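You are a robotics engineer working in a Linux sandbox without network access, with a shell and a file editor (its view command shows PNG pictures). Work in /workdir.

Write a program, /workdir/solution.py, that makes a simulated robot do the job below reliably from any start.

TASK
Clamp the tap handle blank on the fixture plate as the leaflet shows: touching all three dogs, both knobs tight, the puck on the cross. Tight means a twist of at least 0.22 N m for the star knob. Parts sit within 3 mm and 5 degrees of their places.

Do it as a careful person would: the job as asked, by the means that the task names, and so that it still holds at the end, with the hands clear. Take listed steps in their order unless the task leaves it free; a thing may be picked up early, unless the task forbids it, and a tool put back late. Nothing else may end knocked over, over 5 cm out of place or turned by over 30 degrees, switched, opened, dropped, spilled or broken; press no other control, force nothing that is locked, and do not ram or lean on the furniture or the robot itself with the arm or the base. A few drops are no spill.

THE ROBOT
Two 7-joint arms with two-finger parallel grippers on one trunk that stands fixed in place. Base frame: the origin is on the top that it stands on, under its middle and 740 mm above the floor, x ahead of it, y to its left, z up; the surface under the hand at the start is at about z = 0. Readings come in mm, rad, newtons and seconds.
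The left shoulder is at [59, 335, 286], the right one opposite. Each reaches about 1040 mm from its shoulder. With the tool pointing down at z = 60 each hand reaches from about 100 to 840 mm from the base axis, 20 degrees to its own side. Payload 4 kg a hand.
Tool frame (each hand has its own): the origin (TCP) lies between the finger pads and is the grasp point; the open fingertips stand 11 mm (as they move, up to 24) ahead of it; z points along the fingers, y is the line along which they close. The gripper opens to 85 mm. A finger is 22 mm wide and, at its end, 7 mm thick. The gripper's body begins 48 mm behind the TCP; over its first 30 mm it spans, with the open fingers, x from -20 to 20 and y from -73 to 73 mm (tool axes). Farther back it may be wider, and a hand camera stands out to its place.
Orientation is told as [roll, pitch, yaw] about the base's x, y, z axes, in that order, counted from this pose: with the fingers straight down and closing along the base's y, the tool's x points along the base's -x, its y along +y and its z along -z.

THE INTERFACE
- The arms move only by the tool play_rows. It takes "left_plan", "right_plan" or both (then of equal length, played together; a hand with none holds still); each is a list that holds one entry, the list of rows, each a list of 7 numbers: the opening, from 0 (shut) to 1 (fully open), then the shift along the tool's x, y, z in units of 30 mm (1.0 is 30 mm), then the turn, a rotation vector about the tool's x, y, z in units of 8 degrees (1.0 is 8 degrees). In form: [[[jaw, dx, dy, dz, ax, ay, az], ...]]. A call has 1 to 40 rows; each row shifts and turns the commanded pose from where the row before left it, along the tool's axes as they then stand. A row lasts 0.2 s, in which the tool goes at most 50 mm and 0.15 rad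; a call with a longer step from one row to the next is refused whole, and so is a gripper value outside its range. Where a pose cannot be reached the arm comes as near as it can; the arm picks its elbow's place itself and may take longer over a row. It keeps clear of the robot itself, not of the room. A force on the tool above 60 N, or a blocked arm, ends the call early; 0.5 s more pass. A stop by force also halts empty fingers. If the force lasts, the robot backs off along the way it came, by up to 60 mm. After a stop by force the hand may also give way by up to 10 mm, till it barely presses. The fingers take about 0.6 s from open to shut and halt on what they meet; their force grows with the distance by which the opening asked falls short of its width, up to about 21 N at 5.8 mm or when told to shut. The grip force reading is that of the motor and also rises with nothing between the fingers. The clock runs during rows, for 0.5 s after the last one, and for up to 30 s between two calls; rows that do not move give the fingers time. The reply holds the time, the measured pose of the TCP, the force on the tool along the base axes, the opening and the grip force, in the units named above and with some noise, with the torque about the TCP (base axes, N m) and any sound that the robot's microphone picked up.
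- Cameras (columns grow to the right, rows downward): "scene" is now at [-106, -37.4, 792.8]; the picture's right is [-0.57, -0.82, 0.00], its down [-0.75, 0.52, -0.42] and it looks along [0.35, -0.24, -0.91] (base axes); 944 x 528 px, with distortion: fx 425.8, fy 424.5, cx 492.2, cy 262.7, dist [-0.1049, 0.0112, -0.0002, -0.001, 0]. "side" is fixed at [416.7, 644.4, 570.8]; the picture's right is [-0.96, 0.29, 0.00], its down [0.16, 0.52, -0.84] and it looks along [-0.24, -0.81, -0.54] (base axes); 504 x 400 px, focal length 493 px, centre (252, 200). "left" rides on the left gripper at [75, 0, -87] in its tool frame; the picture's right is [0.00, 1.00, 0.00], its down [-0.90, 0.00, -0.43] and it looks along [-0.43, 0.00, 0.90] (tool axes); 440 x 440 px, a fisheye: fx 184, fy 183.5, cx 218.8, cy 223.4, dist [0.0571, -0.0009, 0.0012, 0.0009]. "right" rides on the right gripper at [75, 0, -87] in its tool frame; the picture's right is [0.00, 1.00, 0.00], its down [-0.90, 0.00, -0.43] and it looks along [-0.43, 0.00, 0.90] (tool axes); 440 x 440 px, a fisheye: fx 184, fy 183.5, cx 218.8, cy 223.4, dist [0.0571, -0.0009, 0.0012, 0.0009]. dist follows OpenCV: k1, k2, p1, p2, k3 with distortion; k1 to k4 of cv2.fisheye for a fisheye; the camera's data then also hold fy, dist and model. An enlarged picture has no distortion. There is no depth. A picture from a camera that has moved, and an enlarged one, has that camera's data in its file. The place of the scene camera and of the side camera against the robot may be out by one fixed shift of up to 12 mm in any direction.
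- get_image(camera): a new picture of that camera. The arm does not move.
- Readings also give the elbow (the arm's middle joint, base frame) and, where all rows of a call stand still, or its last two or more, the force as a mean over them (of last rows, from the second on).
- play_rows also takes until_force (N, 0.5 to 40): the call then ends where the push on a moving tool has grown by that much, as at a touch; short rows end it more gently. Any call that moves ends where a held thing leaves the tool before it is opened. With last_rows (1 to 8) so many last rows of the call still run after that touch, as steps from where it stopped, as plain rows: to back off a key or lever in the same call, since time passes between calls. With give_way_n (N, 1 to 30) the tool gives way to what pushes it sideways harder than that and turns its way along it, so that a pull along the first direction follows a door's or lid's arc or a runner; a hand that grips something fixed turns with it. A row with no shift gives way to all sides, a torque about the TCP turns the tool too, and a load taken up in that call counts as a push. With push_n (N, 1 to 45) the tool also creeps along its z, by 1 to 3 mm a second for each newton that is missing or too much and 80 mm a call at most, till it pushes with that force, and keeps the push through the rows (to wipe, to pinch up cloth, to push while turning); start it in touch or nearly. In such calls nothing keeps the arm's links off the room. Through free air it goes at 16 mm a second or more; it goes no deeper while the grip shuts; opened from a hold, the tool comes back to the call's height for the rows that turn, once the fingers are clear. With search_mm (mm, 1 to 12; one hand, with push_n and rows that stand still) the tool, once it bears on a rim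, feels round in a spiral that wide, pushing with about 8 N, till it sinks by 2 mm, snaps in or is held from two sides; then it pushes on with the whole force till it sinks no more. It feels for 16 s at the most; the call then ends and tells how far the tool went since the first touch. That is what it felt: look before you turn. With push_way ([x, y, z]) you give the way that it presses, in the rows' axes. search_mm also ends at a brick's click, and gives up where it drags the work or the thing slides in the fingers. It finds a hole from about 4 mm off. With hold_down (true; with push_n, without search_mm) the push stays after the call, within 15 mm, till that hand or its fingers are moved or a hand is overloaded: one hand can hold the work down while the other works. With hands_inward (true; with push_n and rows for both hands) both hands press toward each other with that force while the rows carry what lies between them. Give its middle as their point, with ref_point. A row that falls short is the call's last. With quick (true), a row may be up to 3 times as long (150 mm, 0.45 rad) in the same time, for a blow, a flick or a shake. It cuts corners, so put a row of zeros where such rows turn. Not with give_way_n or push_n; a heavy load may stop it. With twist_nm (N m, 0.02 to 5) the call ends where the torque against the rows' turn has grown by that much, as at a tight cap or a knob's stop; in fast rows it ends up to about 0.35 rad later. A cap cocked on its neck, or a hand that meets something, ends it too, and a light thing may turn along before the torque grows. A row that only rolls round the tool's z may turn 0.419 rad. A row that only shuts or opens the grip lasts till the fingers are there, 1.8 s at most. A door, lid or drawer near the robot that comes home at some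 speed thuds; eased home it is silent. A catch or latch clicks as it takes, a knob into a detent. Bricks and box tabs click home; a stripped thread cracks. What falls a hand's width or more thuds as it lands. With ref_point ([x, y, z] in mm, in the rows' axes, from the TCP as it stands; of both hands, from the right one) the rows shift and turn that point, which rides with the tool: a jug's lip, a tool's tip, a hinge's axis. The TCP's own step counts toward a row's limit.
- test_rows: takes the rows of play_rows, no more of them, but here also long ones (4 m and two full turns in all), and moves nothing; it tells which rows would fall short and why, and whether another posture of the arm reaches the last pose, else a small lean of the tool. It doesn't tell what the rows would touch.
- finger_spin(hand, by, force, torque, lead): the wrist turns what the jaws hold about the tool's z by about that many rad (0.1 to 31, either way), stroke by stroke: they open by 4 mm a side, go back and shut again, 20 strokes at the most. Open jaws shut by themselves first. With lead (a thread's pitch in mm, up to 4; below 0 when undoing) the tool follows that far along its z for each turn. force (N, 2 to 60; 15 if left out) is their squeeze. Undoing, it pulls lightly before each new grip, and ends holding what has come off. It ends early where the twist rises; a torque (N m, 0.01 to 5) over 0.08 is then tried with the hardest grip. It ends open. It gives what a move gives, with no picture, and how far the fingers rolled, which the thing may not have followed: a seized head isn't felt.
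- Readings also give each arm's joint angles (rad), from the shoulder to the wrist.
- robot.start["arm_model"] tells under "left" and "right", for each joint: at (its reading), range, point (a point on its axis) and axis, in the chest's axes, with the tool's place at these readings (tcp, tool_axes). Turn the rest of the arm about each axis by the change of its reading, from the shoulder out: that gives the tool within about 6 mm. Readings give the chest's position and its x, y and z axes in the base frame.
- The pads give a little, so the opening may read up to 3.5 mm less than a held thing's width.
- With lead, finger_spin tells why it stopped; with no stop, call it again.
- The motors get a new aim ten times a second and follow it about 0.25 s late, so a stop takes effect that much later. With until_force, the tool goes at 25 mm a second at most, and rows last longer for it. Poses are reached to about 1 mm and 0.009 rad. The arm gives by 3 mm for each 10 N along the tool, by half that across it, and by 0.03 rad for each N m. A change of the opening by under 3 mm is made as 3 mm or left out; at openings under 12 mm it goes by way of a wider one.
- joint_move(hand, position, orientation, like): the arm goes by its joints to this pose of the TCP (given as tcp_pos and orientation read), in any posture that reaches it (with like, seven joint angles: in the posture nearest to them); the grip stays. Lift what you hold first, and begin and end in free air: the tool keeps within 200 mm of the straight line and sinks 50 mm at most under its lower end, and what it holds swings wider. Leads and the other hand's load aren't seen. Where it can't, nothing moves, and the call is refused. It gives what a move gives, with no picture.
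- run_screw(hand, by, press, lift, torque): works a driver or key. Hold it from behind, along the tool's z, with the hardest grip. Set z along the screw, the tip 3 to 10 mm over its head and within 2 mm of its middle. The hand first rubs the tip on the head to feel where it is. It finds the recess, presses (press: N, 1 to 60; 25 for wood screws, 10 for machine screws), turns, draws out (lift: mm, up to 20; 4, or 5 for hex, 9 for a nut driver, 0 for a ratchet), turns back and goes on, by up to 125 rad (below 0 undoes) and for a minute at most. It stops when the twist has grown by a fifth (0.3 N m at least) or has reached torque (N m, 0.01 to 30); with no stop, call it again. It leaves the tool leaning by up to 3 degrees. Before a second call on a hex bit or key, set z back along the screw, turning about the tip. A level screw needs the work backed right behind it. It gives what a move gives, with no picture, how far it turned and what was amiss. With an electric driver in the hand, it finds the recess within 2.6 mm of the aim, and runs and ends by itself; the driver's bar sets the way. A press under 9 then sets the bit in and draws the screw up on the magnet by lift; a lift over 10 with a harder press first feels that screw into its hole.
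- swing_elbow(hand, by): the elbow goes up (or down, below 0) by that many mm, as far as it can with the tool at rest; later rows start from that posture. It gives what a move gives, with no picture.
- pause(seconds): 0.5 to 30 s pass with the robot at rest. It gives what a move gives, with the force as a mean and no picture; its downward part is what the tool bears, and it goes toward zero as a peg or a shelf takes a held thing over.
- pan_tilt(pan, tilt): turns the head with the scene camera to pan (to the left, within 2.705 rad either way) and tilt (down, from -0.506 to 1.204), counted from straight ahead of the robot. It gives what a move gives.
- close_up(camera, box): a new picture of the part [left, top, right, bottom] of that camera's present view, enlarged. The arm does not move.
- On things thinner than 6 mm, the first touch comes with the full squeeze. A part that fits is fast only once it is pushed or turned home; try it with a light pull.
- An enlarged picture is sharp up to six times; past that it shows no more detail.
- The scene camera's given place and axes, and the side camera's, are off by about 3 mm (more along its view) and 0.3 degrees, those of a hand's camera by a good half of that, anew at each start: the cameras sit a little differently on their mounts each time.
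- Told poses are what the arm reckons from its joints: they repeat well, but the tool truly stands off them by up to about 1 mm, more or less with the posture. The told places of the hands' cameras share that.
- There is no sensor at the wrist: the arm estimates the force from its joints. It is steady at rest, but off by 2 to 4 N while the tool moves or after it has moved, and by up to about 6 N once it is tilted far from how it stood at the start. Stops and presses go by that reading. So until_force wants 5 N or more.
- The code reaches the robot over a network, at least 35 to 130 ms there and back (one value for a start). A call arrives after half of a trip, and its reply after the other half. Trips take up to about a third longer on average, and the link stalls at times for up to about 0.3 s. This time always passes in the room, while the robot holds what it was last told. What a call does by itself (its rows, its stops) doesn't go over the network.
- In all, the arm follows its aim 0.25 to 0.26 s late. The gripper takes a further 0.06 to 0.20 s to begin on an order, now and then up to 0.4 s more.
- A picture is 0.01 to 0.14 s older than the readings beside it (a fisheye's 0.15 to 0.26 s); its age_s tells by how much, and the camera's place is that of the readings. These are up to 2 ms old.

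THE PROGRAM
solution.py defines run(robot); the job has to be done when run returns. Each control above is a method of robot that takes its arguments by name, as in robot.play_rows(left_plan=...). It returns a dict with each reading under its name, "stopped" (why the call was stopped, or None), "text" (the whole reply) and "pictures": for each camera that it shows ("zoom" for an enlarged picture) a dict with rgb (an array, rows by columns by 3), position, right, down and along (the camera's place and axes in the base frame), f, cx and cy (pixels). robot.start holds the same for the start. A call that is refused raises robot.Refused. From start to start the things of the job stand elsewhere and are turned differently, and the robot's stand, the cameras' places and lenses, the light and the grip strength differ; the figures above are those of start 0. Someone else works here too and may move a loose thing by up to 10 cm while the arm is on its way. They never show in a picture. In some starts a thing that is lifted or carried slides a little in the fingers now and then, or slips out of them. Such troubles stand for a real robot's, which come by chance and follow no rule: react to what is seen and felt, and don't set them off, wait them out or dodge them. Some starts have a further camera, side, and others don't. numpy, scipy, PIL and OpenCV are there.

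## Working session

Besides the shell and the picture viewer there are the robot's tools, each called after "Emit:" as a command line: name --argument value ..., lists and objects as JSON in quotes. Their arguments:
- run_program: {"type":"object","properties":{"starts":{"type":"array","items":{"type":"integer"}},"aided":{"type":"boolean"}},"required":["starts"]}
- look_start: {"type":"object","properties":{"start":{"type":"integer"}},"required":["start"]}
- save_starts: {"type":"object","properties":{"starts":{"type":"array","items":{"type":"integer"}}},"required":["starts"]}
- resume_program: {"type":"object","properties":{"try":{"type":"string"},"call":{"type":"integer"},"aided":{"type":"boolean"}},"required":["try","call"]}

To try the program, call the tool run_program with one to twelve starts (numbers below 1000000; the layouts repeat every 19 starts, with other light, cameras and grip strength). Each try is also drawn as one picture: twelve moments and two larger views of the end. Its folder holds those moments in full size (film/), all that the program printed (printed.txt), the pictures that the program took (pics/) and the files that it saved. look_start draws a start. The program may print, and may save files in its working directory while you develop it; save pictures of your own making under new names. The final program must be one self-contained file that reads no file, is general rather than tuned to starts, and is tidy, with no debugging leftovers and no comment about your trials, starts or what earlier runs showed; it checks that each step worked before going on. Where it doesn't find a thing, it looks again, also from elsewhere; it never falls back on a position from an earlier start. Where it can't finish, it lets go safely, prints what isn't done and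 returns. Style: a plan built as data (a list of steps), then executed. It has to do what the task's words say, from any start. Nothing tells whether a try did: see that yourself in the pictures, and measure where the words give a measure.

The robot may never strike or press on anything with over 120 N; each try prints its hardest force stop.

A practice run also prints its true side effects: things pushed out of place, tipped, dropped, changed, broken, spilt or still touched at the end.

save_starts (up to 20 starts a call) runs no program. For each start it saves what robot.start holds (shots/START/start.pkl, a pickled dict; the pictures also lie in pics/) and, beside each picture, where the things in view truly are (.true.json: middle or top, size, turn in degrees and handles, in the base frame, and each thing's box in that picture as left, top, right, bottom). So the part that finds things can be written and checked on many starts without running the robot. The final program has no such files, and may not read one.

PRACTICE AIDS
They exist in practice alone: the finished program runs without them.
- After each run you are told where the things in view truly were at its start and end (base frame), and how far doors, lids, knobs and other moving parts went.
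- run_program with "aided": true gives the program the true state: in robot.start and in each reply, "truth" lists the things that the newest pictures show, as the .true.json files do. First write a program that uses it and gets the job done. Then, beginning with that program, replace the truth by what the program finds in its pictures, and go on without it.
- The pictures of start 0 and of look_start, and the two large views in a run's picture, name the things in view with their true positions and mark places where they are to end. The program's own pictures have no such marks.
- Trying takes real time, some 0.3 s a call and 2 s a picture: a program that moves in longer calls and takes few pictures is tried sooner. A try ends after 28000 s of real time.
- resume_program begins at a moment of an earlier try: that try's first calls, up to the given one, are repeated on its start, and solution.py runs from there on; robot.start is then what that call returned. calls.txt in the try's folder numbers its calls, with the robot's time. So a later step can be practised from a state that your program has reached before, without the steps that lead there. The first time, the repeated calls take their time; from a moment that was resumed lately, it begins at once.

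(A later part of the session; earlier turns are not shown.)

```bash
cd /workdir; ls runs/020_start16 runs/020_start9; cut -c1-260 runs/020_start16/log.txt | grep -v '  pic' | sed -n 1,175p
```

```text
runs/020_start16:
calls.txt
film
film.png
log.txt
pics
printed.txt
solution.py

runs/020_start9:
calls.txt
film
film.png
log.txt
pics
printed.txt
solution.py
[   0.0 c0] STEP survey the plate at (0, 0) cpu 1
[   0.0 c0]  OVERVIEW
[   7.5 c1]     L 34 jaw 85  -> [230.2 625.  336. ] [  -0.1   -0.2 -120.1] F [ 1.  -1.2  3.2] Tz -0.04 w 85.2 j [-0.6  0.1  0.5  1.7 -0.   1.4  0.1]  
[  14.7 c2]     R 33 jaw 85  -> [ 229.9 -625.2  336. ] [  0.1   0.  119.9] F [ 1.2 -2.3 -1.9] Tz -0.02 w 85.2 j [-0.8  0.1  0.2  1.7 -0.   1.4  0. ]  
[  16.1 c11]  FIXTURE plate [ 215.2 -195.7   41.1] T0.0 h-89.7 err [-4.8  4.3  6.1] trueT0 yaw-90.0
[  16.1 c11]  FIXTURE board [220.2 104.   17.4] T0.0 h2.2 no truth
[  16.1 c11]  FIXTURE leaflet [ 407.8 -148.4   -0.5] T59.0 h-3.3 no truth
[  31.1 c12]     L 31 jaw 85  -> [ 226.7 -181.6  128.7] [-0.1 -0.5 36.6] F [-1.9  1.2  2.9] Tz 0.0 w 85.2 j [ 0.9  0.8 -0.6  1.4  0.5  1.1  0.9]  
[  34.0 c14]     L 11 jaw 85  -> [ 224.6 -176.4  131.1] [  0.3   0.1 106.4] F [-1.2  0.   1.6] Tz -0.17 w 85.2 j [ 1.1  0.7 -0.3  1.4  0.2  1.  -0.1]  
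[  36.9 c16]     L 11 jaw 85  -> [ 200.5 -190.1  130.1] [ -0.2   0.  176.5] F [0.1 0.8 1.2] Tz -0.03 w 85.2 j [ 1.3  0.7  0.   1.4 -0.   1.  -1.2]  
[  43.7 c18]     L 30 jaw 85  -> [227.3 626.1 333.8] [   0.3   -0.1 -119.9] F [ 0.2 -0.7  2.3] Tz -0.14 w 85.2 j [-0.4  0.1  0.7  1.7 -0.1  1.4  0.1]  
[  47.5 c19]     R 16 jaw 85  -> [ 238.4 -174.5  140.8] [ 14.1  -4.9 148.8] F [ 1.1 -1.4 -1.1] Tz 0.0 w 85.2 j [ 0.4  0.3 -0.4  2.2  0.1  0.9 -1.4]  
[  50.4 c21]     R 11 jaw 85  -> [ 234.  -208.7  154.3] [   0.   -15.1 -141.1] F [ 0.4 -1.4 -1.5] Tz -0.06 w 85.2 j [ 0.   0.3 -0.7  2.2  0.2  1.  -0.2]  
[  53.3 c23]     R 11 jaw 85  -> [ 228.  -183.6  141. ] [-13.9  -5.  -70. ] F [ 0.6 -0.8 -0.8] Tz -0.04 w 85.2 j [-0.1  0.5 -1.   2.2  0.4  1.   0.7]  
[  53.3 c24]  SURVEY [('plate [ 220.  -199.2   35. ] T0.0 h-90.1', 'err [-0.   0.8 -0. ] trueT0 yaw-90.0'), ('board [226.  100.5  14. ] T0.0 h1.8', 'err [ 1.   0.5 -0. ] trueT0 yaw-88.0'), ('leaflet [ 408.6 -153.4    0. ] T59.0 h-3.8', 'err [ -93.4    8.6 -133
[  53.3 c24]  HANDVIEW [ 294.8 -480.    20. ] 220
[  57.0 c25]     R 12 jaw 85  -> [ 329.9 -460.   317.5] [   0.    -0.1 -150. ] F [2.3 0.  1.2] Tz -0.13 w 85.2 j [-1.   0.  -0.6  1.8  0.   1.3  1. ]  
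[  57.0 c26]  INSPECT blank [ 258.9 -516.8   32. ] T0.0 h0.0 {}
[  61.8 c27]     R 10 jaw 85  -> [ 285.9 -525.6  211.8] [ -3.2 -14.8 150.2] F [ 1.2 -3.   1. ] Tz -0.06 w 85.2 j [-1.   0.3 -0.4  1.9  0.1  1.2  0.1]  
[  63.5 c29]     R 5 jaw 85  -> [ 206.8 -610.   211.7] [  4.4 -14.4 119.4] F [ 1.5 -0.7 -1.4] Tz 0.0 w 85.2 j [-1.2  0.3 -0.2  1.8  0.1  1.2 -0.1]  
[  63.5 c30]   identify 0.72 blank [ 259.4 -517.    32.5] T0.0 h-0.0
[  63.5 c30]   found blank [ 259.4 -517.    32.5] T0.0 h-0.0 err [-0.6  1.  -1.5] trueT0 yaw0.0 [0.65]
[  63.5 c30]  INSPECT strip [ 258.9 -605.    24. ] T0.0 h0.0 {}
[  66.7 c31]     R 4 jaw 85  -> [ 285.9 -576.3  182.6] [ -0.3   0.1 120. ] F [ 1.4  0.1 -1.8] Tz 0.02 w 85.2 j [-1.   0.2 -0.2  2.   0.1  0.9 -0.3]  
[  68.5 c33]     R 5 jaw 85  -> [ 152.5 -591.7  182.1] [ 0.  -0.1 89.9] F [ 0.4  0.3 -1.8] Tz -0.05 w 85.2 j [-1.2  0.1 -0.   2.2  0.   0.8 -0.3]  
[  68.5 c34]   identify 0.89 strip [ 259.6 -604.2   26.2] T0.0 h0.0
[  68.5 c34]   found strip [ 259.6 -604.2   26.2] T0.0 h0.0 err [-0.4  0.8  0.2] trueT0 yaw0.0 [0.84]
[  68.5 c34]  INSPECT bar [ 197.9 -438.3   26. ] T0.0 h0.0 {}
[  72.9 c35]     R 6 jaw 85  -> [ 247.4 -464.8  141.5] [12.  -9.2 89.1] F [ 0.6 -1.   0.3] Tz 0.12 w 85.2 j [-0.8  0.3 -0.2  2.2  0.1  0.9 -1. ]  
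[  75.7 c37]     R 10 jaw 85  -> [ 179.5 -453.6  124.7] [28.3 10.9 32.9] F [ 0.9 -1.2  0.8] Tz 0.02 w 85.2 j [-0.7  0.4  0.1  2.2  0.   1.  -1.9]  
[  75.7 c38]   identify 0.79 bar [ 200.5 -439.1   27.2] T0.0 h-0.0
[  75.7 c38]   found bar [ 200.5 -439.1   27.2] T0.0 h-0.0 err [ 0.5  0.9 -0.8] trueT0 yaw-90.0 [0.76]
[  75.7 c38]  INSPECT bar [ 320.4 -438.3   26. ] T0.0 h0.0 {}
[  78.8 c39]     R 6 jaw 85  -> [ 354.7 -446.9  127.3] [ 0.   0.2 33. ] F [ 1.3 -2.  -1.2] Tz 0.01 w 85.2 j [-0.4  0.3 -0.   2.2  0.   0.7 -2.2]  
[  82.1 c41]     R 13 jaw 85  -> [ 364.7 -421.2  126.7] [ -0.1   0.  119.8] F [ 0.9  0.6 -0.4] Tz 0.06 w 85.2 j [-0.6  0.3 -0.4  2.2  0.2  0.7 -1. ]  
[  82.1 c42]   identify 0.78 bar [ 320.4 -439.2   27.5] T0.0 h0.0
[  82.1 c42]   found bar [ 320.4 -439.2   27.5] T0.0 h0.0 err [ 0.4  0.8 -0.5] trueT0 yaw-90.0 [0.72]
[  82.1 c42]  INSPECT puck [347.6   7.1  21.5] T40.0 h0.0 {}
[  88.9 c43]     R 19 jaw 85  -> [335.1 -10.1 113.8] [   0.1    0.1 -119.9] F [ 1.  -0.7 -1.1] Tz 0.11 w 85.2 j [ 0.3  0.7 -0.9  1.9  0.7  0.9 -0.4]  
[  92.6 c45]     R 15 jaw 85  -> [359.9  -0.5 113.7] [  0.1   0.  149.9] F [-0.6 -1.9 -1.1] Tz -0.08 w 85.2 j [ 0.5  0.6 -0.4  1.8  0.3  0.8 -1.7]  
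[  92.6 c46]   identify 0.62 puck [351.9   6.9  14.3] T37.2 h24.2
[  92.6 c46]   found puck [351.9   6.9  14.3] T37.2 h24.2 err [-0.1 -0.1 -1.7] trueT38 yaw43.0 [0.62]
[  92.6 c46]  INSPECT dog [294.3  20.4  17.2] T0.0 h0.0 {}
[  97.5 c47]     R 5 jaw 85  -> [284.5  39.  117.3] [ -0.1   0.  120. ] F [ 0.8 -2.1 -1.3] Tz 0.07 w 85.2 j [ 0.8  0.5 -0.3  1.8  0.2  0.8 -2.3]  
[  99.4 c49]     R 6 jaw 85  -> [295.1  83.9 120.8] [ 15.   -1.3 149.8] F [ 0.5 -0.4 -0.8] Tz -0.09 w 85.2 j [ 0.8  0.8 -0.4  1.4  0.3  1.3 -1.8]  
[  99.4 c50]   identify 0.7 dog [286.9  19.7  30.6] T0.0 h6.2
[  99.4 c50]   found dog [286.9  19.7  30.6] T0.0 h6.2 err [-0.1  0.7  0.6] trueT0 yaw-143.0 [0.64]
[  99.4 c50]  INSPECT dog [215.6  27.6  17.2] T0.0 h0.0 {}
[ 102.0 c51]     R 6 jaw 85  -> [205.2  45.8 117.8] [ -0.1   0.1 119.9] F [ 1.3 -0.6 -0.7] Tz 0.0 w 85.2 j [ 1.   0.5 -0.3  1.9  0.2  0.8 -2.5]  
[ 103.9 c53]     R 6 jaw 85  -> [220.1  89.5 117.3] [ 14.9   1.5 150.3] F [ 1.2 -3.4 -1.4] Tz -0.13 w 85.2 j [ 0.9  0.8 -0.4  1.5  0.3  1.2 -2. ]  
[ 103.9 c54]   identify 0.66 dog [210.7  26.8  30.1] T0.0 h-8.5
[ 103.9 c54]   found dog [210.7  26.8  30.1] T0.0 h-8.5 err [-0.3  0.8  0.1] trueT0 yaw59.0 [0.62]
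[ 103.9 c54]  INSPECT dog [194.5  -7.6  17.2] T0.0 h0.0 {}
[ 106.5 c55]     R 6 jaw 85  -> [184.   10.7 117.6] [ -0.1   0.  119.9] F [ 0.1 -2.   0.4] Tz -0.06 w 85.2 j [ 1.   0.4 -0.3  2.1  0.2  0.7 -2.5]  
[ 108.5 c57]     R 6 jaw 85  -> [199.8  54.1 117.2] [ 15.1   2.2 150.4] F [ 0.3 -2.1 -0.3] Tz 0.01 w 85.2 j [ 0.9  0.7 -0.5  1.6  0.3  1.2 -2. ]  
[ 108.5 c58]   identify 0.6 dog [193.   -7.7  17.2] T0.0 h-11.9
[ 108.5 c58]   found dog [193.   -7.7  17.2] T0.0 h-11.9 err [-0.   0.3 -0.8] trueT0 yaw140.0 [0.54]
[ 108.5 c58]  INSPECT knob [262.8 104.6  18.2] T0.0 h0.0 {}
[ 112.2 c59]     R 4 jaw 85  -> [244.3 115.  117. ] [  0.   -0.1 150.1] F [ 0.6 -2.2 -2.2] Tz 0.05 w 85.2 j [ 0.9  0.7 -0.4  1.6  0.3  0.9 -2. ]  
[ 114.1 c61]     R 6 jaw 85  -> [180.6  90.9 117.3] [ -0.2  -0.2 120. ] F [ 1.2 -0.4 -1. ] Tz -0.06 w 85.2 j [ 1.1  0.6 -0.3  1.8  0.2  0.8 -2.5]  
[ 114.1 c62]   identify 0.72 knob [259.9 104.   23.3] T0.0 h-1.8
[ 114.1 c62]   found knob [259.9 104.   23.3] T0.0 h-1.8 err [-0.1  1.  -0.7] trueT0 yaw178.0 [0.63]
[ 114.1 c62]  INSPECT knob [348.8  94.6  18.2] T0.0 h0.0 {}
[ 117.1 c63]     R 6 jaw 85  -> [339.8 113.1 117.4] [  0.3   0.1 120. ] F [ 1.8 -0.4  0.1] Tz 0.12 w 85.2 j [ 0.8  0.7 -0.3  1.5  0.2  1.  -2.2]  
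[ 119.0 c65]     R 6 jaw 85  -> [349.2 158.7 121.3] [ 14.9  -0.9 149.8] F [ 0.6 -2.2 -0.9] Tz -0.06 w 85.2 j [ 0.9  1.  -0.4  0.9  0.3  1.5 -1.7]  
[ 119.0 c66]   identify 0.63 knob [350.9  95.7  11.9] T0.0 h-54.2
[ 119.0 c66]   found knob [350.9  95.7  11.9] T0.0 h-54.2 err [-0.1  0.7 -0.1] trueT3 yaw-174.0 [0.6]
[ 119.0 c66]  INSPECT post [300.8 167.3  19.2] T0.0 h0.0 {}
[ 129.1 c67]     R 24 jaw 85  -> [ 230.2 -625.3  335. ] [ -0.1   0.2 120. ] F [ 0.1  1.  -1.4] Tz -0.09 w 85.2 j [-0.9  0.1  0.2  1.7 -0.   1.4  0. ]  
[ 134.9 c68]     L 26 jaw 85  -> [329.6 195.5 117.6] [ 0.1  0.  90.3] F [-0.4 -0.5  3. ] Tz 0.03 w 85.2 j [ 0.4  0.3 -0.1  2.2  0.   0.6  1.1]  
[ 136.8 c70]     L 6 jaw 85  -> [275.7 122.7 117.5] [-0.1 -0.2 59.9] F [-0.2  1.4  2.4] Tz -0.07 w 85.2 j [ 0.6  0.3 -0.2  2.2  0.1  0.6  1.2]  
[ 136.8 c71]   identify 0.73 post [291.3 163.8  35.2] T0.0 h-0.5
[ 136.8 c71]   found post [291.3 163.8  35.2] T0.0 h-0.5 err [0.3 0.8 0.2] trueT0 yaw172.0 [0.66]
[ 136.8 c71]  INSPECT post [186.5  94.   19.2] T0.0 h0.0 {}
[ 138.9 c72]     L 3 jaw 85  -> [223.8  68.7 118.7] [ 0.1  0.1 60.1] F [-1.   0.7  2.7] Tz 0.01 w 85.2 j [ 0.8  0.3 -0.3  2.2  0.1  0.6  0.9]  
[ 140.8 c74]     L 6 jaw 85  -> [131.9  88.4 121.5] [15.  -0.5 30. ] F [-0.2 -0.1  1.6] Tz -0.08 w 85.2 j [ 0.9  0.4 -0.5  2.2  0.2  0.9  1.2]  
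[ 140.8 c75]   identify 0.53 post [179.9  92.7  34.3] T0.0 h-0.8
[ 140.8 c75]   found post [179.9  92.7  34.3] T0.0 h-0.8 err [-0.1  1.7 -0.7] trueT0 yaw-139.0 [0.49]
[ 140.8 c75] STEP put the dog at (-135, 25) cpu 35
[ 140.8 c75]  PICK left dog [286.9  19.7  30.6] T0.0 h6.2 cost 1.6 width 16 lean 0 0 to [245.2 -64.3  18. ]
[ 144.3 c76]     L 9 jaw 25  -> [287.8  19.2 121.1] [ 0.   0.1 81.2] F [-1.2  1.   2.6] Tz 0.02 w 25.6 j [ 0.8  0.4 -0.1  2.   0.1  0.7  0.7]  
[ 144.3 c77]  REVIEW dog moved [ 0.2 -0.5  0. ] err [0.1 0.2 0.6] trueT0 yaw-143.0 [0.0, 0.0, 0.0, 0.0, 0.17, 0.63, 0.0, 0.0, 0.01, 0.24, 0.0, 0.0] lost []
[ 147.1 c78]     L 10 jaw 25 {'until_force': 7.0} -> [286.3  19.1  80.2] [ 0.1 -0.1 87. ] F [-1.4  0.5  2.1] Tz 0.02 w 25.6 j [ 0.9  0.5 -0.1  2.   0.1  0.6  0.6]  
[ 148.8 c79]     L 6 jaw 25 {'until_force': 7.0} -> [287.4  19.5  56.6] [ 0.1  0.  87.5] F [-1.9  0.7  2.7] Tz 0.09 w 25.6 j [ 0.9  0.6 -0.1  2.   0.1  0.5  0.6]  
[ 149.8 c80]     L 1 jaw 0  -> [287.4  19.4  56.6] [ 0.1  0.  87.5] F [-1.9  0.6  2.8] Tz 0.07 w 15.9 j [ 0.9  0.6 -0.1  2.   0.1  0.5  0.6]  
[ 151.0 c81]     L 3 jaw 0  -> [287.3  20.  132.1] [ 0.   0.  87.5] F [-0.8 -0.3  2.3] Tz 0.01 w 15.9 j [ 0.8  0.4 -0.1  2.   0.1  0.8  0.6]  
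[ 153.4 c82]     L 9 jaw 0  -> [245.1 -64.6 131.4] [-0.1 -0.1 29.8] F [-0.3  0.2  1.9] Tz 0.03 w 15.9 j [ 0.9  0.5 -0.4  1.8  0.3  0.8  1.2]  
[ 153.4 c83]  HOLD dog shift [0. 0. 0.] turn [0. 0. 0.] | old err [0.9 0.2 0.4] trueT0 yaw159.0 | new err [0.9 0.2 0.4] trueT0 yaw159.0 sup 0.32 0.38
[ 154.7 c85]     L 2 jaw 0  -> [245.2 -64.5 131.4] [-0.1 -0.1 29.8] F [-0.3  0.2  1.8] Tz 0.03 w 15.9 j [ 0.9  0.5 -0.4  1.8  0.3  0.8  1.2]  
[ 158.1 c86]     L 14 jaw 0 {'until_force': 7.0} -> [245.3 -64.1  67.6] [ 0.2  0.3 30.3] F [-1.1  0.8  2.4] Tz 0.22 w 15.9 j [ 0.9  0.7 -0.3  1.9  0.3  0.7  1.2]  
[ 159.1 c87]     L 2 jaw 0  -> [245.2 -63.8  66.3] [-0.2 -0.1 30.3] F [-1.   0.8  2.3] Tz 0.1 w 15.9 j [ 0.9  0.7 -0.3  1.9  0.3  0.7  1.2]  
[ 160.8 c88]     L 6 jaw 0 {'until_force': 6} -> [245.3 -64.3  48.6] [-0.1 -0.1 30.3] F [-0.1  0.1  4.5] Tz 0.05 w 15.9 j [ 0.9  0.7 -0.3  1.9  0.4  0.6  1.2] stopped in row 6 (left hand): the force on the tool changed by as much as was asked; the commanded po
[ 160.8 c88]  LOWER left 0.3 plate moved [ 0.4 -0.2] 0.26
[ 162.0 c89]     L 1 jaw 25  -> [245.3 -64.3  48.5] [-0.1 -0.1 30.3] F [-0.2  0.3  3.9] Tz 0.05 w 25.6 j [ 0.9  0.7 -0.3  1.9  0.4  0.6  1.2]  
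[ 163.2 c90]     L 3 jaw 25  -> [245.1 -63.9 113.9] [-0.2 -0.1 30.3] F [-1.   1.6  2.2] Tz -0.12 w 25.6 j [ 0.9  0.6 -0.4  1.8  0.3  0.8  1.2]  
[ 163.2 c90]  INSPECT dog [245.1 -64.5  22.6] T0.0 h30.3 {'expected': np.True_}
[ 164.8 c91]     L 5 jaw 25  -> [256.  -47.6 121.6] [ 0.2 -0.2 60.1] F [-0.2 -0.3  1.7] Tz 0.0 w 25.6 j [ 0.9  0.5 -0.3  1.8  0.2  0.8  0.8]  
[ 166.5 c93]     L 5 jaw 25  -> [323.7 -33.8 121.3] [-0.1  0.2 89.9] F [-1.8  0.4  3.7] Tz -0.01 w 25.6 j [ 0.9  0.6 -0.1  1.8  0.1  0.8  0.6]  
[ 166.5 c94]   found dog [244.7 -64.   22. ] T0.0 h26.6 err [-0.3  1.   0. ] trueT0 yaw160.0 [0.77]
[ 166.5 c94] STEP put the dog at (-45, 70) cpu 36
[ 166.5 c94]  PICK left dog [210.7  26.8  30.1] T0.0 h-8.5 cost 2.2 width 16 lean 0 0 to [ 290.3 -154.2   18. ]
[ 168.4 c95]     L 5 jaw 25  -> [210.3  27.1 120.6] [-0.1  0.  96.4] F [0.  0.6 1.9] Tz -0.07 w 25.6 j [ 1.   0.4 -0.1  2.1  0.1  0.7  0.3]  
[ 168.4 c96]  REVIEW dog moved [ 0.4 -0.1  0. ] err [0.2 0.7 0.1] trueT0 yaw59.0 [0.0, 0.0, 0.0, 0.0, 0.0, 0.62, 0.53, 0.28, 0.0, 0.0, 0.3, 0.0] lost []
[ 171.2 c97]     L 10 jaw 25 {'until_force': 7.0} -> [211.9  25.8  79.9] [ 0.1 -0.2 97.4] F [-1.3  0.1  2.4] Tz 0.01 w 25.6 j [ 1.   0.5 -0.1  2.2  0.1  0.5  0.3]  
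[ 173.0 c98]     L 6 jaw 25 {'until_force': 7.0} -> [211.   26.8  55.6] [ 0.2  0.2 97.4] F [-0.4  0.1  2.9] Tz 0.01 w 25.6 j [ 1.   0.5 -0.1  2.2  0.1  0.4  0.3]  
[ 174.1 c99]     L 1 jaw 0  -> [211.   26.9  55.7] [ 0.2  0.2 97.4] F [-0.5  0.1  3.2] Tz 0.01 w 15.9 j [ 1.   0.5 -0.1  2.2  0.1  0.4  0.3]  
[ 175.3 c100]     L 3 jaw 0  -> [211.3  26.7 131.6] [ 0.2  0.2 97.4] F [-1.   0.2  1. ] Tz -0.23 w 15.9 j [ 1.   0.3 -0.1  2.1  0.1  0.7  0.3]  
[ 177.1 c101]     L 6 jaw 0  -> [ 289.8 -154.7  130.8] [-0.1 -0.2 74.9] F [-1.   0.1  0.6] Tz 0.01 w 15.9 j [ 1.   0.7 -0.2  1.4  0.1  1.   0.6]  
[ 177.1 c102]  HOLD dog shift [0. 0. 0.] turn [0. 0. 0.] | old err [0.9 0.3 0.3] trueT0 yaw36.0 | new err [0.9 0.3 0.3] trueT0 yaw36.0 sup 0.44 0.59
[ 178.4 c104]     L 2 jaw 0  -> [ 289.7 -152.9  130.8] [ 0.  -0.3 75. ] F [-0.8  0.3  0.5] Tz -0.02 w 15.9 j [ 1.   0.7 -0.2  1.4  0.1  1.   0.6]  
[ 181.8 c105]     L 14 jaw 0 {'until_force': 7.0} -> [ 290.3 -154.7   67. ] [-0.1  0.2 75.5] F [-1.5  0.   0.7] Tz 0.04 w 15.9 j [ 1.   0.8 -0.2  1.5  0.1  0.9  0.6]  
[ 182.9 c106]     L 2 jaw 0  -> [ 290.7 -155.    64.9] [ 0.4  0.3 75. ] F [-1.3  0.4  0.5] Tz 0.11 w 15.9 j [ 1.   0.8 -0.2  1.5  0.1  0.9  0.6]  
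[ 184.8 c107]     L 6 jaw 0 {'until_force': 6} -> [ 290.4 -154.2   47.7] [-0.1  0.2 75. ] F [-1.4  0.8  2.8] Tz 0.14 w 15.9 j [ 1.   0.8 -0.2  1.5  0.2  0.8  0.6] stopped in row 6 (left hand): the force on the tool changed by as much as was asked; the commande
[ 184.8 c107]  LOWER left -0.0 plate moved [-0.   0.3] 0.01
[ 185.7 c108]     L 1 jaw 25  -> [ 290.4 -154.2   47.6] [-0.1  0.2 75. ] F [-1.3  0.3  2.3] Tz 0.14 w 24.8 j [ 1.   0.8 -0.2  1.5  0.2  0.8  0.6]  
[ 186.9 c109]     L 3 jaw 25  -> [ 290.1 -153.8  113.5] [-0.1  0.2 75. ] F [0.  1.4 1.1] Tz -0.14 w 24.8 j [ 1.   0.7 -0.2  1.5  0.1  1.   0.6]  
[ 186.9 c109]  INSPECT dog [ 290.4 -154.3   22.2] T0.0 h75.0 {'expected': np.True_}
[ 193.3 c110]     L 29 jaw 25  -> [230.3 624.8 334.8] [  -0.1    0.  -120. ] F [-1.8 -0.2  2.5] Tz 0.02 w 24.8 j [-0.4  0.1  0.7  1.7 -0.   1.4  0.1]  
[ 198.9 c111]     R 25 jaw 85  -> [ 326.9 -164.7  122.9] [ -0.1  -0.2 -59.8] F [ 1.6 -1.8 -1. ] Tz 0.18 w 85.2 j [ 0.   0.4 -0.7  2.2  0.4  0.7  1.1]  
[ 201.7 c113]     R 10 jaw 85  -> [ 342.8 -219.   121.5] [  -0.1    0.2 -120.2] F [ 0.9 -0.2 -0.2] Tz -0.01 w 85.2 j [ 0.   0.3 -0.4  2.2  0.2  0.6  0.5]  
[ 201.7 c114]   found dog [ 290.3 -154.    21.5] T0.0 h76.3 err [ 0.3  1.  -0.5] trueT0 yaw36.0 [0.74]
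[ 201.7 c114] STEP put the dog at (90, 70) cpu 37
[ 201.7 c114]  PICK right dog [193.   -7.7  17.2] T0.0 h-11.9 cost 3.4 width 16 lean 15 15 to [ 290.6 -288.9   18. ]
[ 204.1 c115]     R 8 jaw 25  -> [214.9  -0.4 113.7] [   0.1  -14.9 -162. ] F [-0.8 -1.9 -0.1] Tz -0.04 w 24.8 j [ 0.8  0.6 -0.3  1.9 -0.   0.9 -0.7]  
[ 204.1 c116]  REVIEW dog moved [-0.4 -0.3  0. ] err [-0.4 -0.1 -0.8] trueT0 yaw140.0 [0.0, 0.0, 0.0, 0.0, 0.0, 0.56, 0.0, 0.0, 0.0, 0.0, 0.0, 0.0] lost []
[ 207.1 c117]     R 11 jaw 25 {'until_force': 7.0} -> [204.7  -3.7  68.9] [   0.   -14.9 -161.4] F [ 1.5 -0.3 -1.7] Tz 0.06 w 24.8 j [ 0.8  0.6 -0.3  1.9 -0.   0.8 -0.7]  
[ 209.1 c118]     R 7 jaw 25 {'until_force': 7.0} -> [197.6  -6.6  43.9] [  -0.1  -15.3 -161. ] F [-0.7 -1.2 -0.7] Tz 0.09 w 24.8 j [ 0.8  0.7 -0.3  2.  -0.   0.7 -0.7]  
[ 210.2 c119]     R 1 jaw 0  -> [197.5  -6.8  43.8] [  -0.1  -15.2 -161. ] F [-0.4 -1.5 -0.1] Tz 0.08 w 15.6 j [ 0.8  0.7 -0.3  2.  -0.   0.7 -0.7]  
[ 211.6 c120]     R 4 jaw 0  -> [196.7  -7.1 133. ] [  -0.1  -15.2 -161. ] F [ 1.9 -0.9 -0.6] Tz -0.11 w 15.6 j [ 0.8  0.5 -0.3  1.9 -0.   1.  -0.7]  
[ 214.0 c121]     R 9 jaw 0  -> [ 295.1 -287.8  131.9] [   0.2  -14.9 -164.9] F [ 1.1 -2.3 -2.3] Tz -0.1 w 15.6 j [ 0.1  0.3 -0.1  2.2  0.1  0.9 -0. ]  
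[ 214.0 c122]  HOLD dog shift [0. 0. 0.] turn [0. 0. 0.] | old err [-0.7 -0.2 -0.8] trueT1 yaw136.0 | new err [-0.7 -0.2 -0.8] trueT1 yaw136.0 sup 0.41 0.42
[ 215.4 c124]     R 2 jaw 0  -> [ 296.5 -287.5  131.4] [  -0.5  -15.1 -164.6] F [ 0.8 -2.1 -0.6] Tz -0.09 w 15.6 j [ 0.1  0.3 -0.1  2.2  0.1  0.9  0. ]  
[ 218.8 c125]     R 14 jaw 0 {'until_force': 7.0} -> [ 295.4 -287.4   68.4] [   0.   -15.  -165.2] F [-0.4 -1.4 -0.4] Tz 0.09 w 15.6 j [ 0.1  0.5 -0.1  2.3  0.1  0.7 -0. ]  
[ 219.8 c126]     R 2 jaw 0  -> [ 295.8 -287.5   66.8] [   0.   -15.  -165.2] F [ 0.3  0.7 -1.7] Tz 0.07 w 15.6 j [ 0.1  0.5 -0.1  2.3  0.1  0.7 -0. ]  
[ 221.0 c127]     R 6 jaw 0 {'until_force': 6} -> [ 296.2 -287.3   61.7] [   0.   -15.  -165.2] F [ 1.1 -1.2  0. ] Tz 0.02 w 15.6 j [ 0.1  0.5 -0.1  2.3  0.1  0.6 -0. ] stopped in row 3 (right hand): the force on the tool changed by as much as was asked; the c
[ 222.0 c128]     R 5 jaw 0 {'until_force': 6} -> [ 296.2 -287.3   61.7] [   0.   -15.  -164.7] F [-0.2 -0.3 -1.6] Tz 0.01 w 15.6 j [ 0.1  0.5 -0.1  2.3  0.1  0.6 -0. ] stopped in row 2 (right hand): the force on the tool changed by as much as was asked; the c
[ 222.0 c128]  LOWER left 12.7 plate moved [0.3 0. ] -0.11
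[ 229.2 c129]     R 3 jaw 0 {'push_n': 10, 'search_mm': 4, 'push_way': [0.26, -0.0, 0.97]} -> [ 294.1 -287.7   48. ] [   0.9  -15.4 -164.8] F [-1.2 -2.  -1.2] Tz 0.17 w 15.6 j [ 0.2  0.6 -0.1  2.3  0.1  0.6 -0.1] stopped in row 3 (right hand): it sank and bear
[ 229.2 c129]  SEARCH sank 13.7
[ 230.1 c130]     R 1 jaw 25  -> [ 294.1 -287.7   47.9] [   0.9  -15.5 -164.8] F [-1.4 -1.9 -1.7] Tz 0.17 w 24.4 j [ 0.2  0.6 -0.1  2.3  0.1  0.6 -0.1]  
[ 231.3 c131]     R 3 jaw 25  -> [ 310.8 -282.2  114. ] [   0.9  -15.4 -164.8] F [ 0.7 -1.4 -0.7] Tz -0.06 w 24.4 j [ 0.1  0.4 -0.1  2.2  0.1  0.9 -0. ]  
[ 231.3 c131]  INSPECT dog [ 289.1 -289.4   21.3] T0.0 h-164.5 {'expected': np.True_}
[ 232.7 c132]     R 4 jaw 25  -> [ 285.5 -292.5  142.7] [  2.6 -14.6 179.6] F [ 1.9 -0.5 -2. ] Tz -0.1 w 24.8 j [ 0.1  0.3 -0.   2.2  0.   0.9 -0.2]  
[ 234.6 c134]     R 6 jaw 25  -> [ 267.6 -220.1  143.2] [  -5.5  -14.5 -149.3] F [1.5 0.  0.9] Tz -0.02 w 24.8 j [ 0.2  0.3 -0.2  2.2 -0.   0.9  0.1]  
[ 234.6 c135]   found dog [ 289.8 -288.8   22.8] T0.0 h-166.0 err [-0.2  1.2  0.8] trueT0 yaw137.0 [0.71]
[ 234.6 c135] STEP put the strip at (-2, 34.5) cpu 37
[ 234.6 c135]  PICK right strip [ 259.6 -604.2   26.2] T0.0 h0.0 cost 6.7 width 55 lean 8 8 to [ 252.2 -200.1   18. ]
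[ 237.8 c136]     R 12 jaw 64  -> [ 271.6 -604.7  110.7] [ -0.2  -7.6 179.9] F [ 1.1 -1.3 -2.1] Tz 0.05 w 64.8 j [-0.7  0.4  0.1  2.   0.1  0.8  0.8]  
[ 237.8 c137]  REVIEW strip moved [1.1 0.2 0. ] err [0.7 1.  0.2] trueT0 yaw0.0 [0.51, 0.82, 0.56, 0.0, 0.0, 0.0, 0.0, 0.0, 0.0, 0.0, 0.0, 0.0] lost []
[ 240.3 c138]     R 9 jaw 64 {'until_force': 7.0} -> [ 267.1 -604.2   71.6] [  0.2  -8.3 179.9] F [ 1.4 -1.9 -0.9] Tz 0.02 w 64.8 j [-0.7  0.5  0.2  2.1  0.1  0.6  0.8]  
[ 242.3 c139]     R 7 jaw 64 {'until_force': 7.0} -> [ 263.2 -603.5   47. ] [  0.3  -7.8 179.9] F [ 1.2 -1.  -1. ] Tz 0.19 w 64.3 j [-0.7  0.6  0.1  2.1  0.1  0.5  0.8]  
[ 243.8 c140]     R 1 jaw 0  -> [ 263.9 -603.8   47.6] [  -0.2   -7.7 -179.9] F [ 1.1 -1.6  2.4] Tz 0.13 w 54.8 j [-0.7  0.6  0.1  2.1  0.   0.5  0.8]  
[ 245.0 c141]     R 3 jaw 0  -> [ 263.6 -604.1  112.9] [  -0.2   -7.7 -180. ] F [ 1.5  0.3 -1. ] Tz -0.08 w 54.8 j [-0.7  0.4  0.1  2.1  0.1  0.8  0.8]  
[ 249.2 c142]     R 18 jaw 0  -> [ 250.6 -196.4  112.1] [ -0.2  -8.1 -89.7] F [ 0.  -2.6 -2.1] Tz 0.13 w 54.8 j [ 0.3  0.3 -0.5  2.4  0.4  0.7  0.4]  
[ 249.2 c143]  HOLD strip shift [0. 0. 0.] turn [0. 0. 0.] | old err [-0.4  1.   1.3] trueT0 yaw90.0 | new err [-0.4  1.   1.3] trueT0 yaw90.0 sup 0.4 0.51
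[ 250.5 c145]     R 2 jaw 0  -> [ 251.9 -197.7  111.2] [ -0.2  -8.2 -90.2] F [ 1.2 -0.6 -1.8] Tz 0.16 w 54.8 j [ 0.3  0.3 -0.5  2.4  0.4  0.7  0.4]  
[ 253.9 c146]     R 14 jaw 0 {'until_force': 7.0} -> [ 252.1 -197.3   49.6] [  0.2  -7.8 -89.8] F [-0.7 -2.  -2.4] Tz 0.14 w 54.8 j [ 0.5  0.5 -0.3  2.4  0.7  0.4  0.2]  
[ 254.9 c147]     R 2 jaw 0  -> [ 251.4 -197.1   46.8] [  0.1  -8.3 -90.3] F [-1.8 -3.2 -1.3] Tz 0.24 w 54.8 j [ 0.5  0.5 -0.3  2.4  0.7  0.4  0.1]  
[ 256.0 c148]     R 3 jaw 0 {'until_force': 6} -> [ 252.6 -197.2   43.7] [  0.   -8.1 -90.3] F [ 1.5 -0.1  0.5] Tz 0.15 w 54.8 j [ 0.5  0.5 -0.3  2.4  0.7  0.4  0.1] stopped in row 3 (right hand): the force on the tool changed by as much as was asked; the comm
[ 256.0 c148]  LOWER left 0.9 plate moved [-0.5  0.5] -0.03
[ 257.0 c149]     R 1 jaw 64  -> [ 252.4 -197.4   43.6] [  0.   -8.2 -90.3] F [ 0.4 -0.1 -0.4] Tz 0.09 w 64.0 j [ 0.5  0.5 -0.3  2.4  0.7  0.4  0.1]  
[ 258.1 c150]     R 3 jaw 64  -> [ 252.9 -187.9  108.4] [  0.1  -8.1 -90.3] F [ 0.1 -3.2 -1.5] Tz -0.15 w 64.0 j [ 0.3  0.3 -0.5  2.3  0.4  0.7  0.4]  
[ 258.1 c150]  INSPECT strip [ 252.6 -199.8   22.9] T0.0 h-90.3 {'expected': np.True_}
[ 260.8 c151]     R 10 jaw 64  -> [ 293.1 -175.4  180.7] [   0.     0.  -149.9] F [ 0.4 -1.9 -1.7] Tz -0.03 w 64.0 j [ 0.3  0.1 -0.4  2.2  0.1  0.8 -0.1]  
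[ 263.5 c153]     R 10 jaw 64  -> [ 337.3 -248.7  180.7] [  0.1  -0.2 149.9] F [ 0.2 -0.2 -2.1] Tz 0.05 w 64.0 j [ 0.2  0.1 -0.1  2.2  0.   0.8 -0.8]  
[ 263.5 c154]   found strip [ 252.7 -200.1   21.9] T0.0 h-90.3 err [-0.3  0.9 -0.1] trueT0 yaw90.0 [0.59]
[ 263.5 c154] STEP snug the strip at (-2, 34.5) cpu 38
[ 266.9 c155]     R 13 jaw 64  -> [ 228.1 -624.6  337.1] [ -0.2  -0.1 120.2] F [ 0.5 -0.6 -0.7] Tz -0.1 w 64.0 j [-0.6  0.1  0.5  1.7 -0.   1.4  0.1]  
[ 274.1 c156]     L 33 jaw 71  -> [ 252.5 -199.7  106. ] [ 0.1 -0.2 89.8] F [-1.  -0.3  1.8] Tz -0.08 w 71.2 j [ 1.1  0.8 -0.2  1.3  0.2  1.   0.2]  
[ 274.1 c157]  REVIEW strip moved [ 0.3  0.1 -0. ] err [-0.1  1.  -0.1] trueT0 yaw90.0 [0.0, 0.0, 0.0, 0.3, 0.0, 0.0, 0.0, 0.0, 0.45, 0.55, 0.42, 0.84] lost []
[ 276.6 c158]     L 9 jaw 71 {'until_force': 7.0} -> [ 253.5 -200.4   67.2] [ 0.  -0.1 89.9] F [-1.   0.6  3.6] Tz 0.13 w 71.2 j [ 1.1  0.9 -0.2  1.4  0.2  0.9  0.2]  
[ 278.6 c159]     L 7 jaw 71 {'until_force': 7.0} -> [ 253.6 -200.    41. ] [ 0.1  0.4 89.8] F [0.2 1.6 2.1] Tz 0.17 w 71.2 j [ 1.1  0.9 -0.2  1.4  0.2  0.9  0.2]  
[ 280.0 c160]     L 4 jaw 71 {'until_force': 5} -> [ 267.4 -199.9   41.7] [ 0.1  0.4 89.8] F [0.1 0.3 2.9] Tz -0.11 w 71.2 j [ 1.1  0.9 -0.2  1.4  0.2  0.9  0.2]  
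[ 281.6 c161]     L 5 jaw 71 {'push_n': 6, 'push_way': [-0.0, -1.0, -0.0]} -> [ 282.7 -192.    41.8] [ 0.1  0.4 89.8] F [-1.5 -0.3  3. ] Tz -0.2 w 71.2 j [ 1.1  0.9 -0.2  1.4  0.2  0.9  0.3]  
[ 282.6 c162]     L 2 jaw 71  -> [ 276.4 -192.7   42.1] [ 0.1  0.4 89.9] F [-0.3  0.1  2.6] Tz -0.06 w 71.2 j [ 1.1  0.9 -0.2  1.4  0.2  0.9  0.2]  
```

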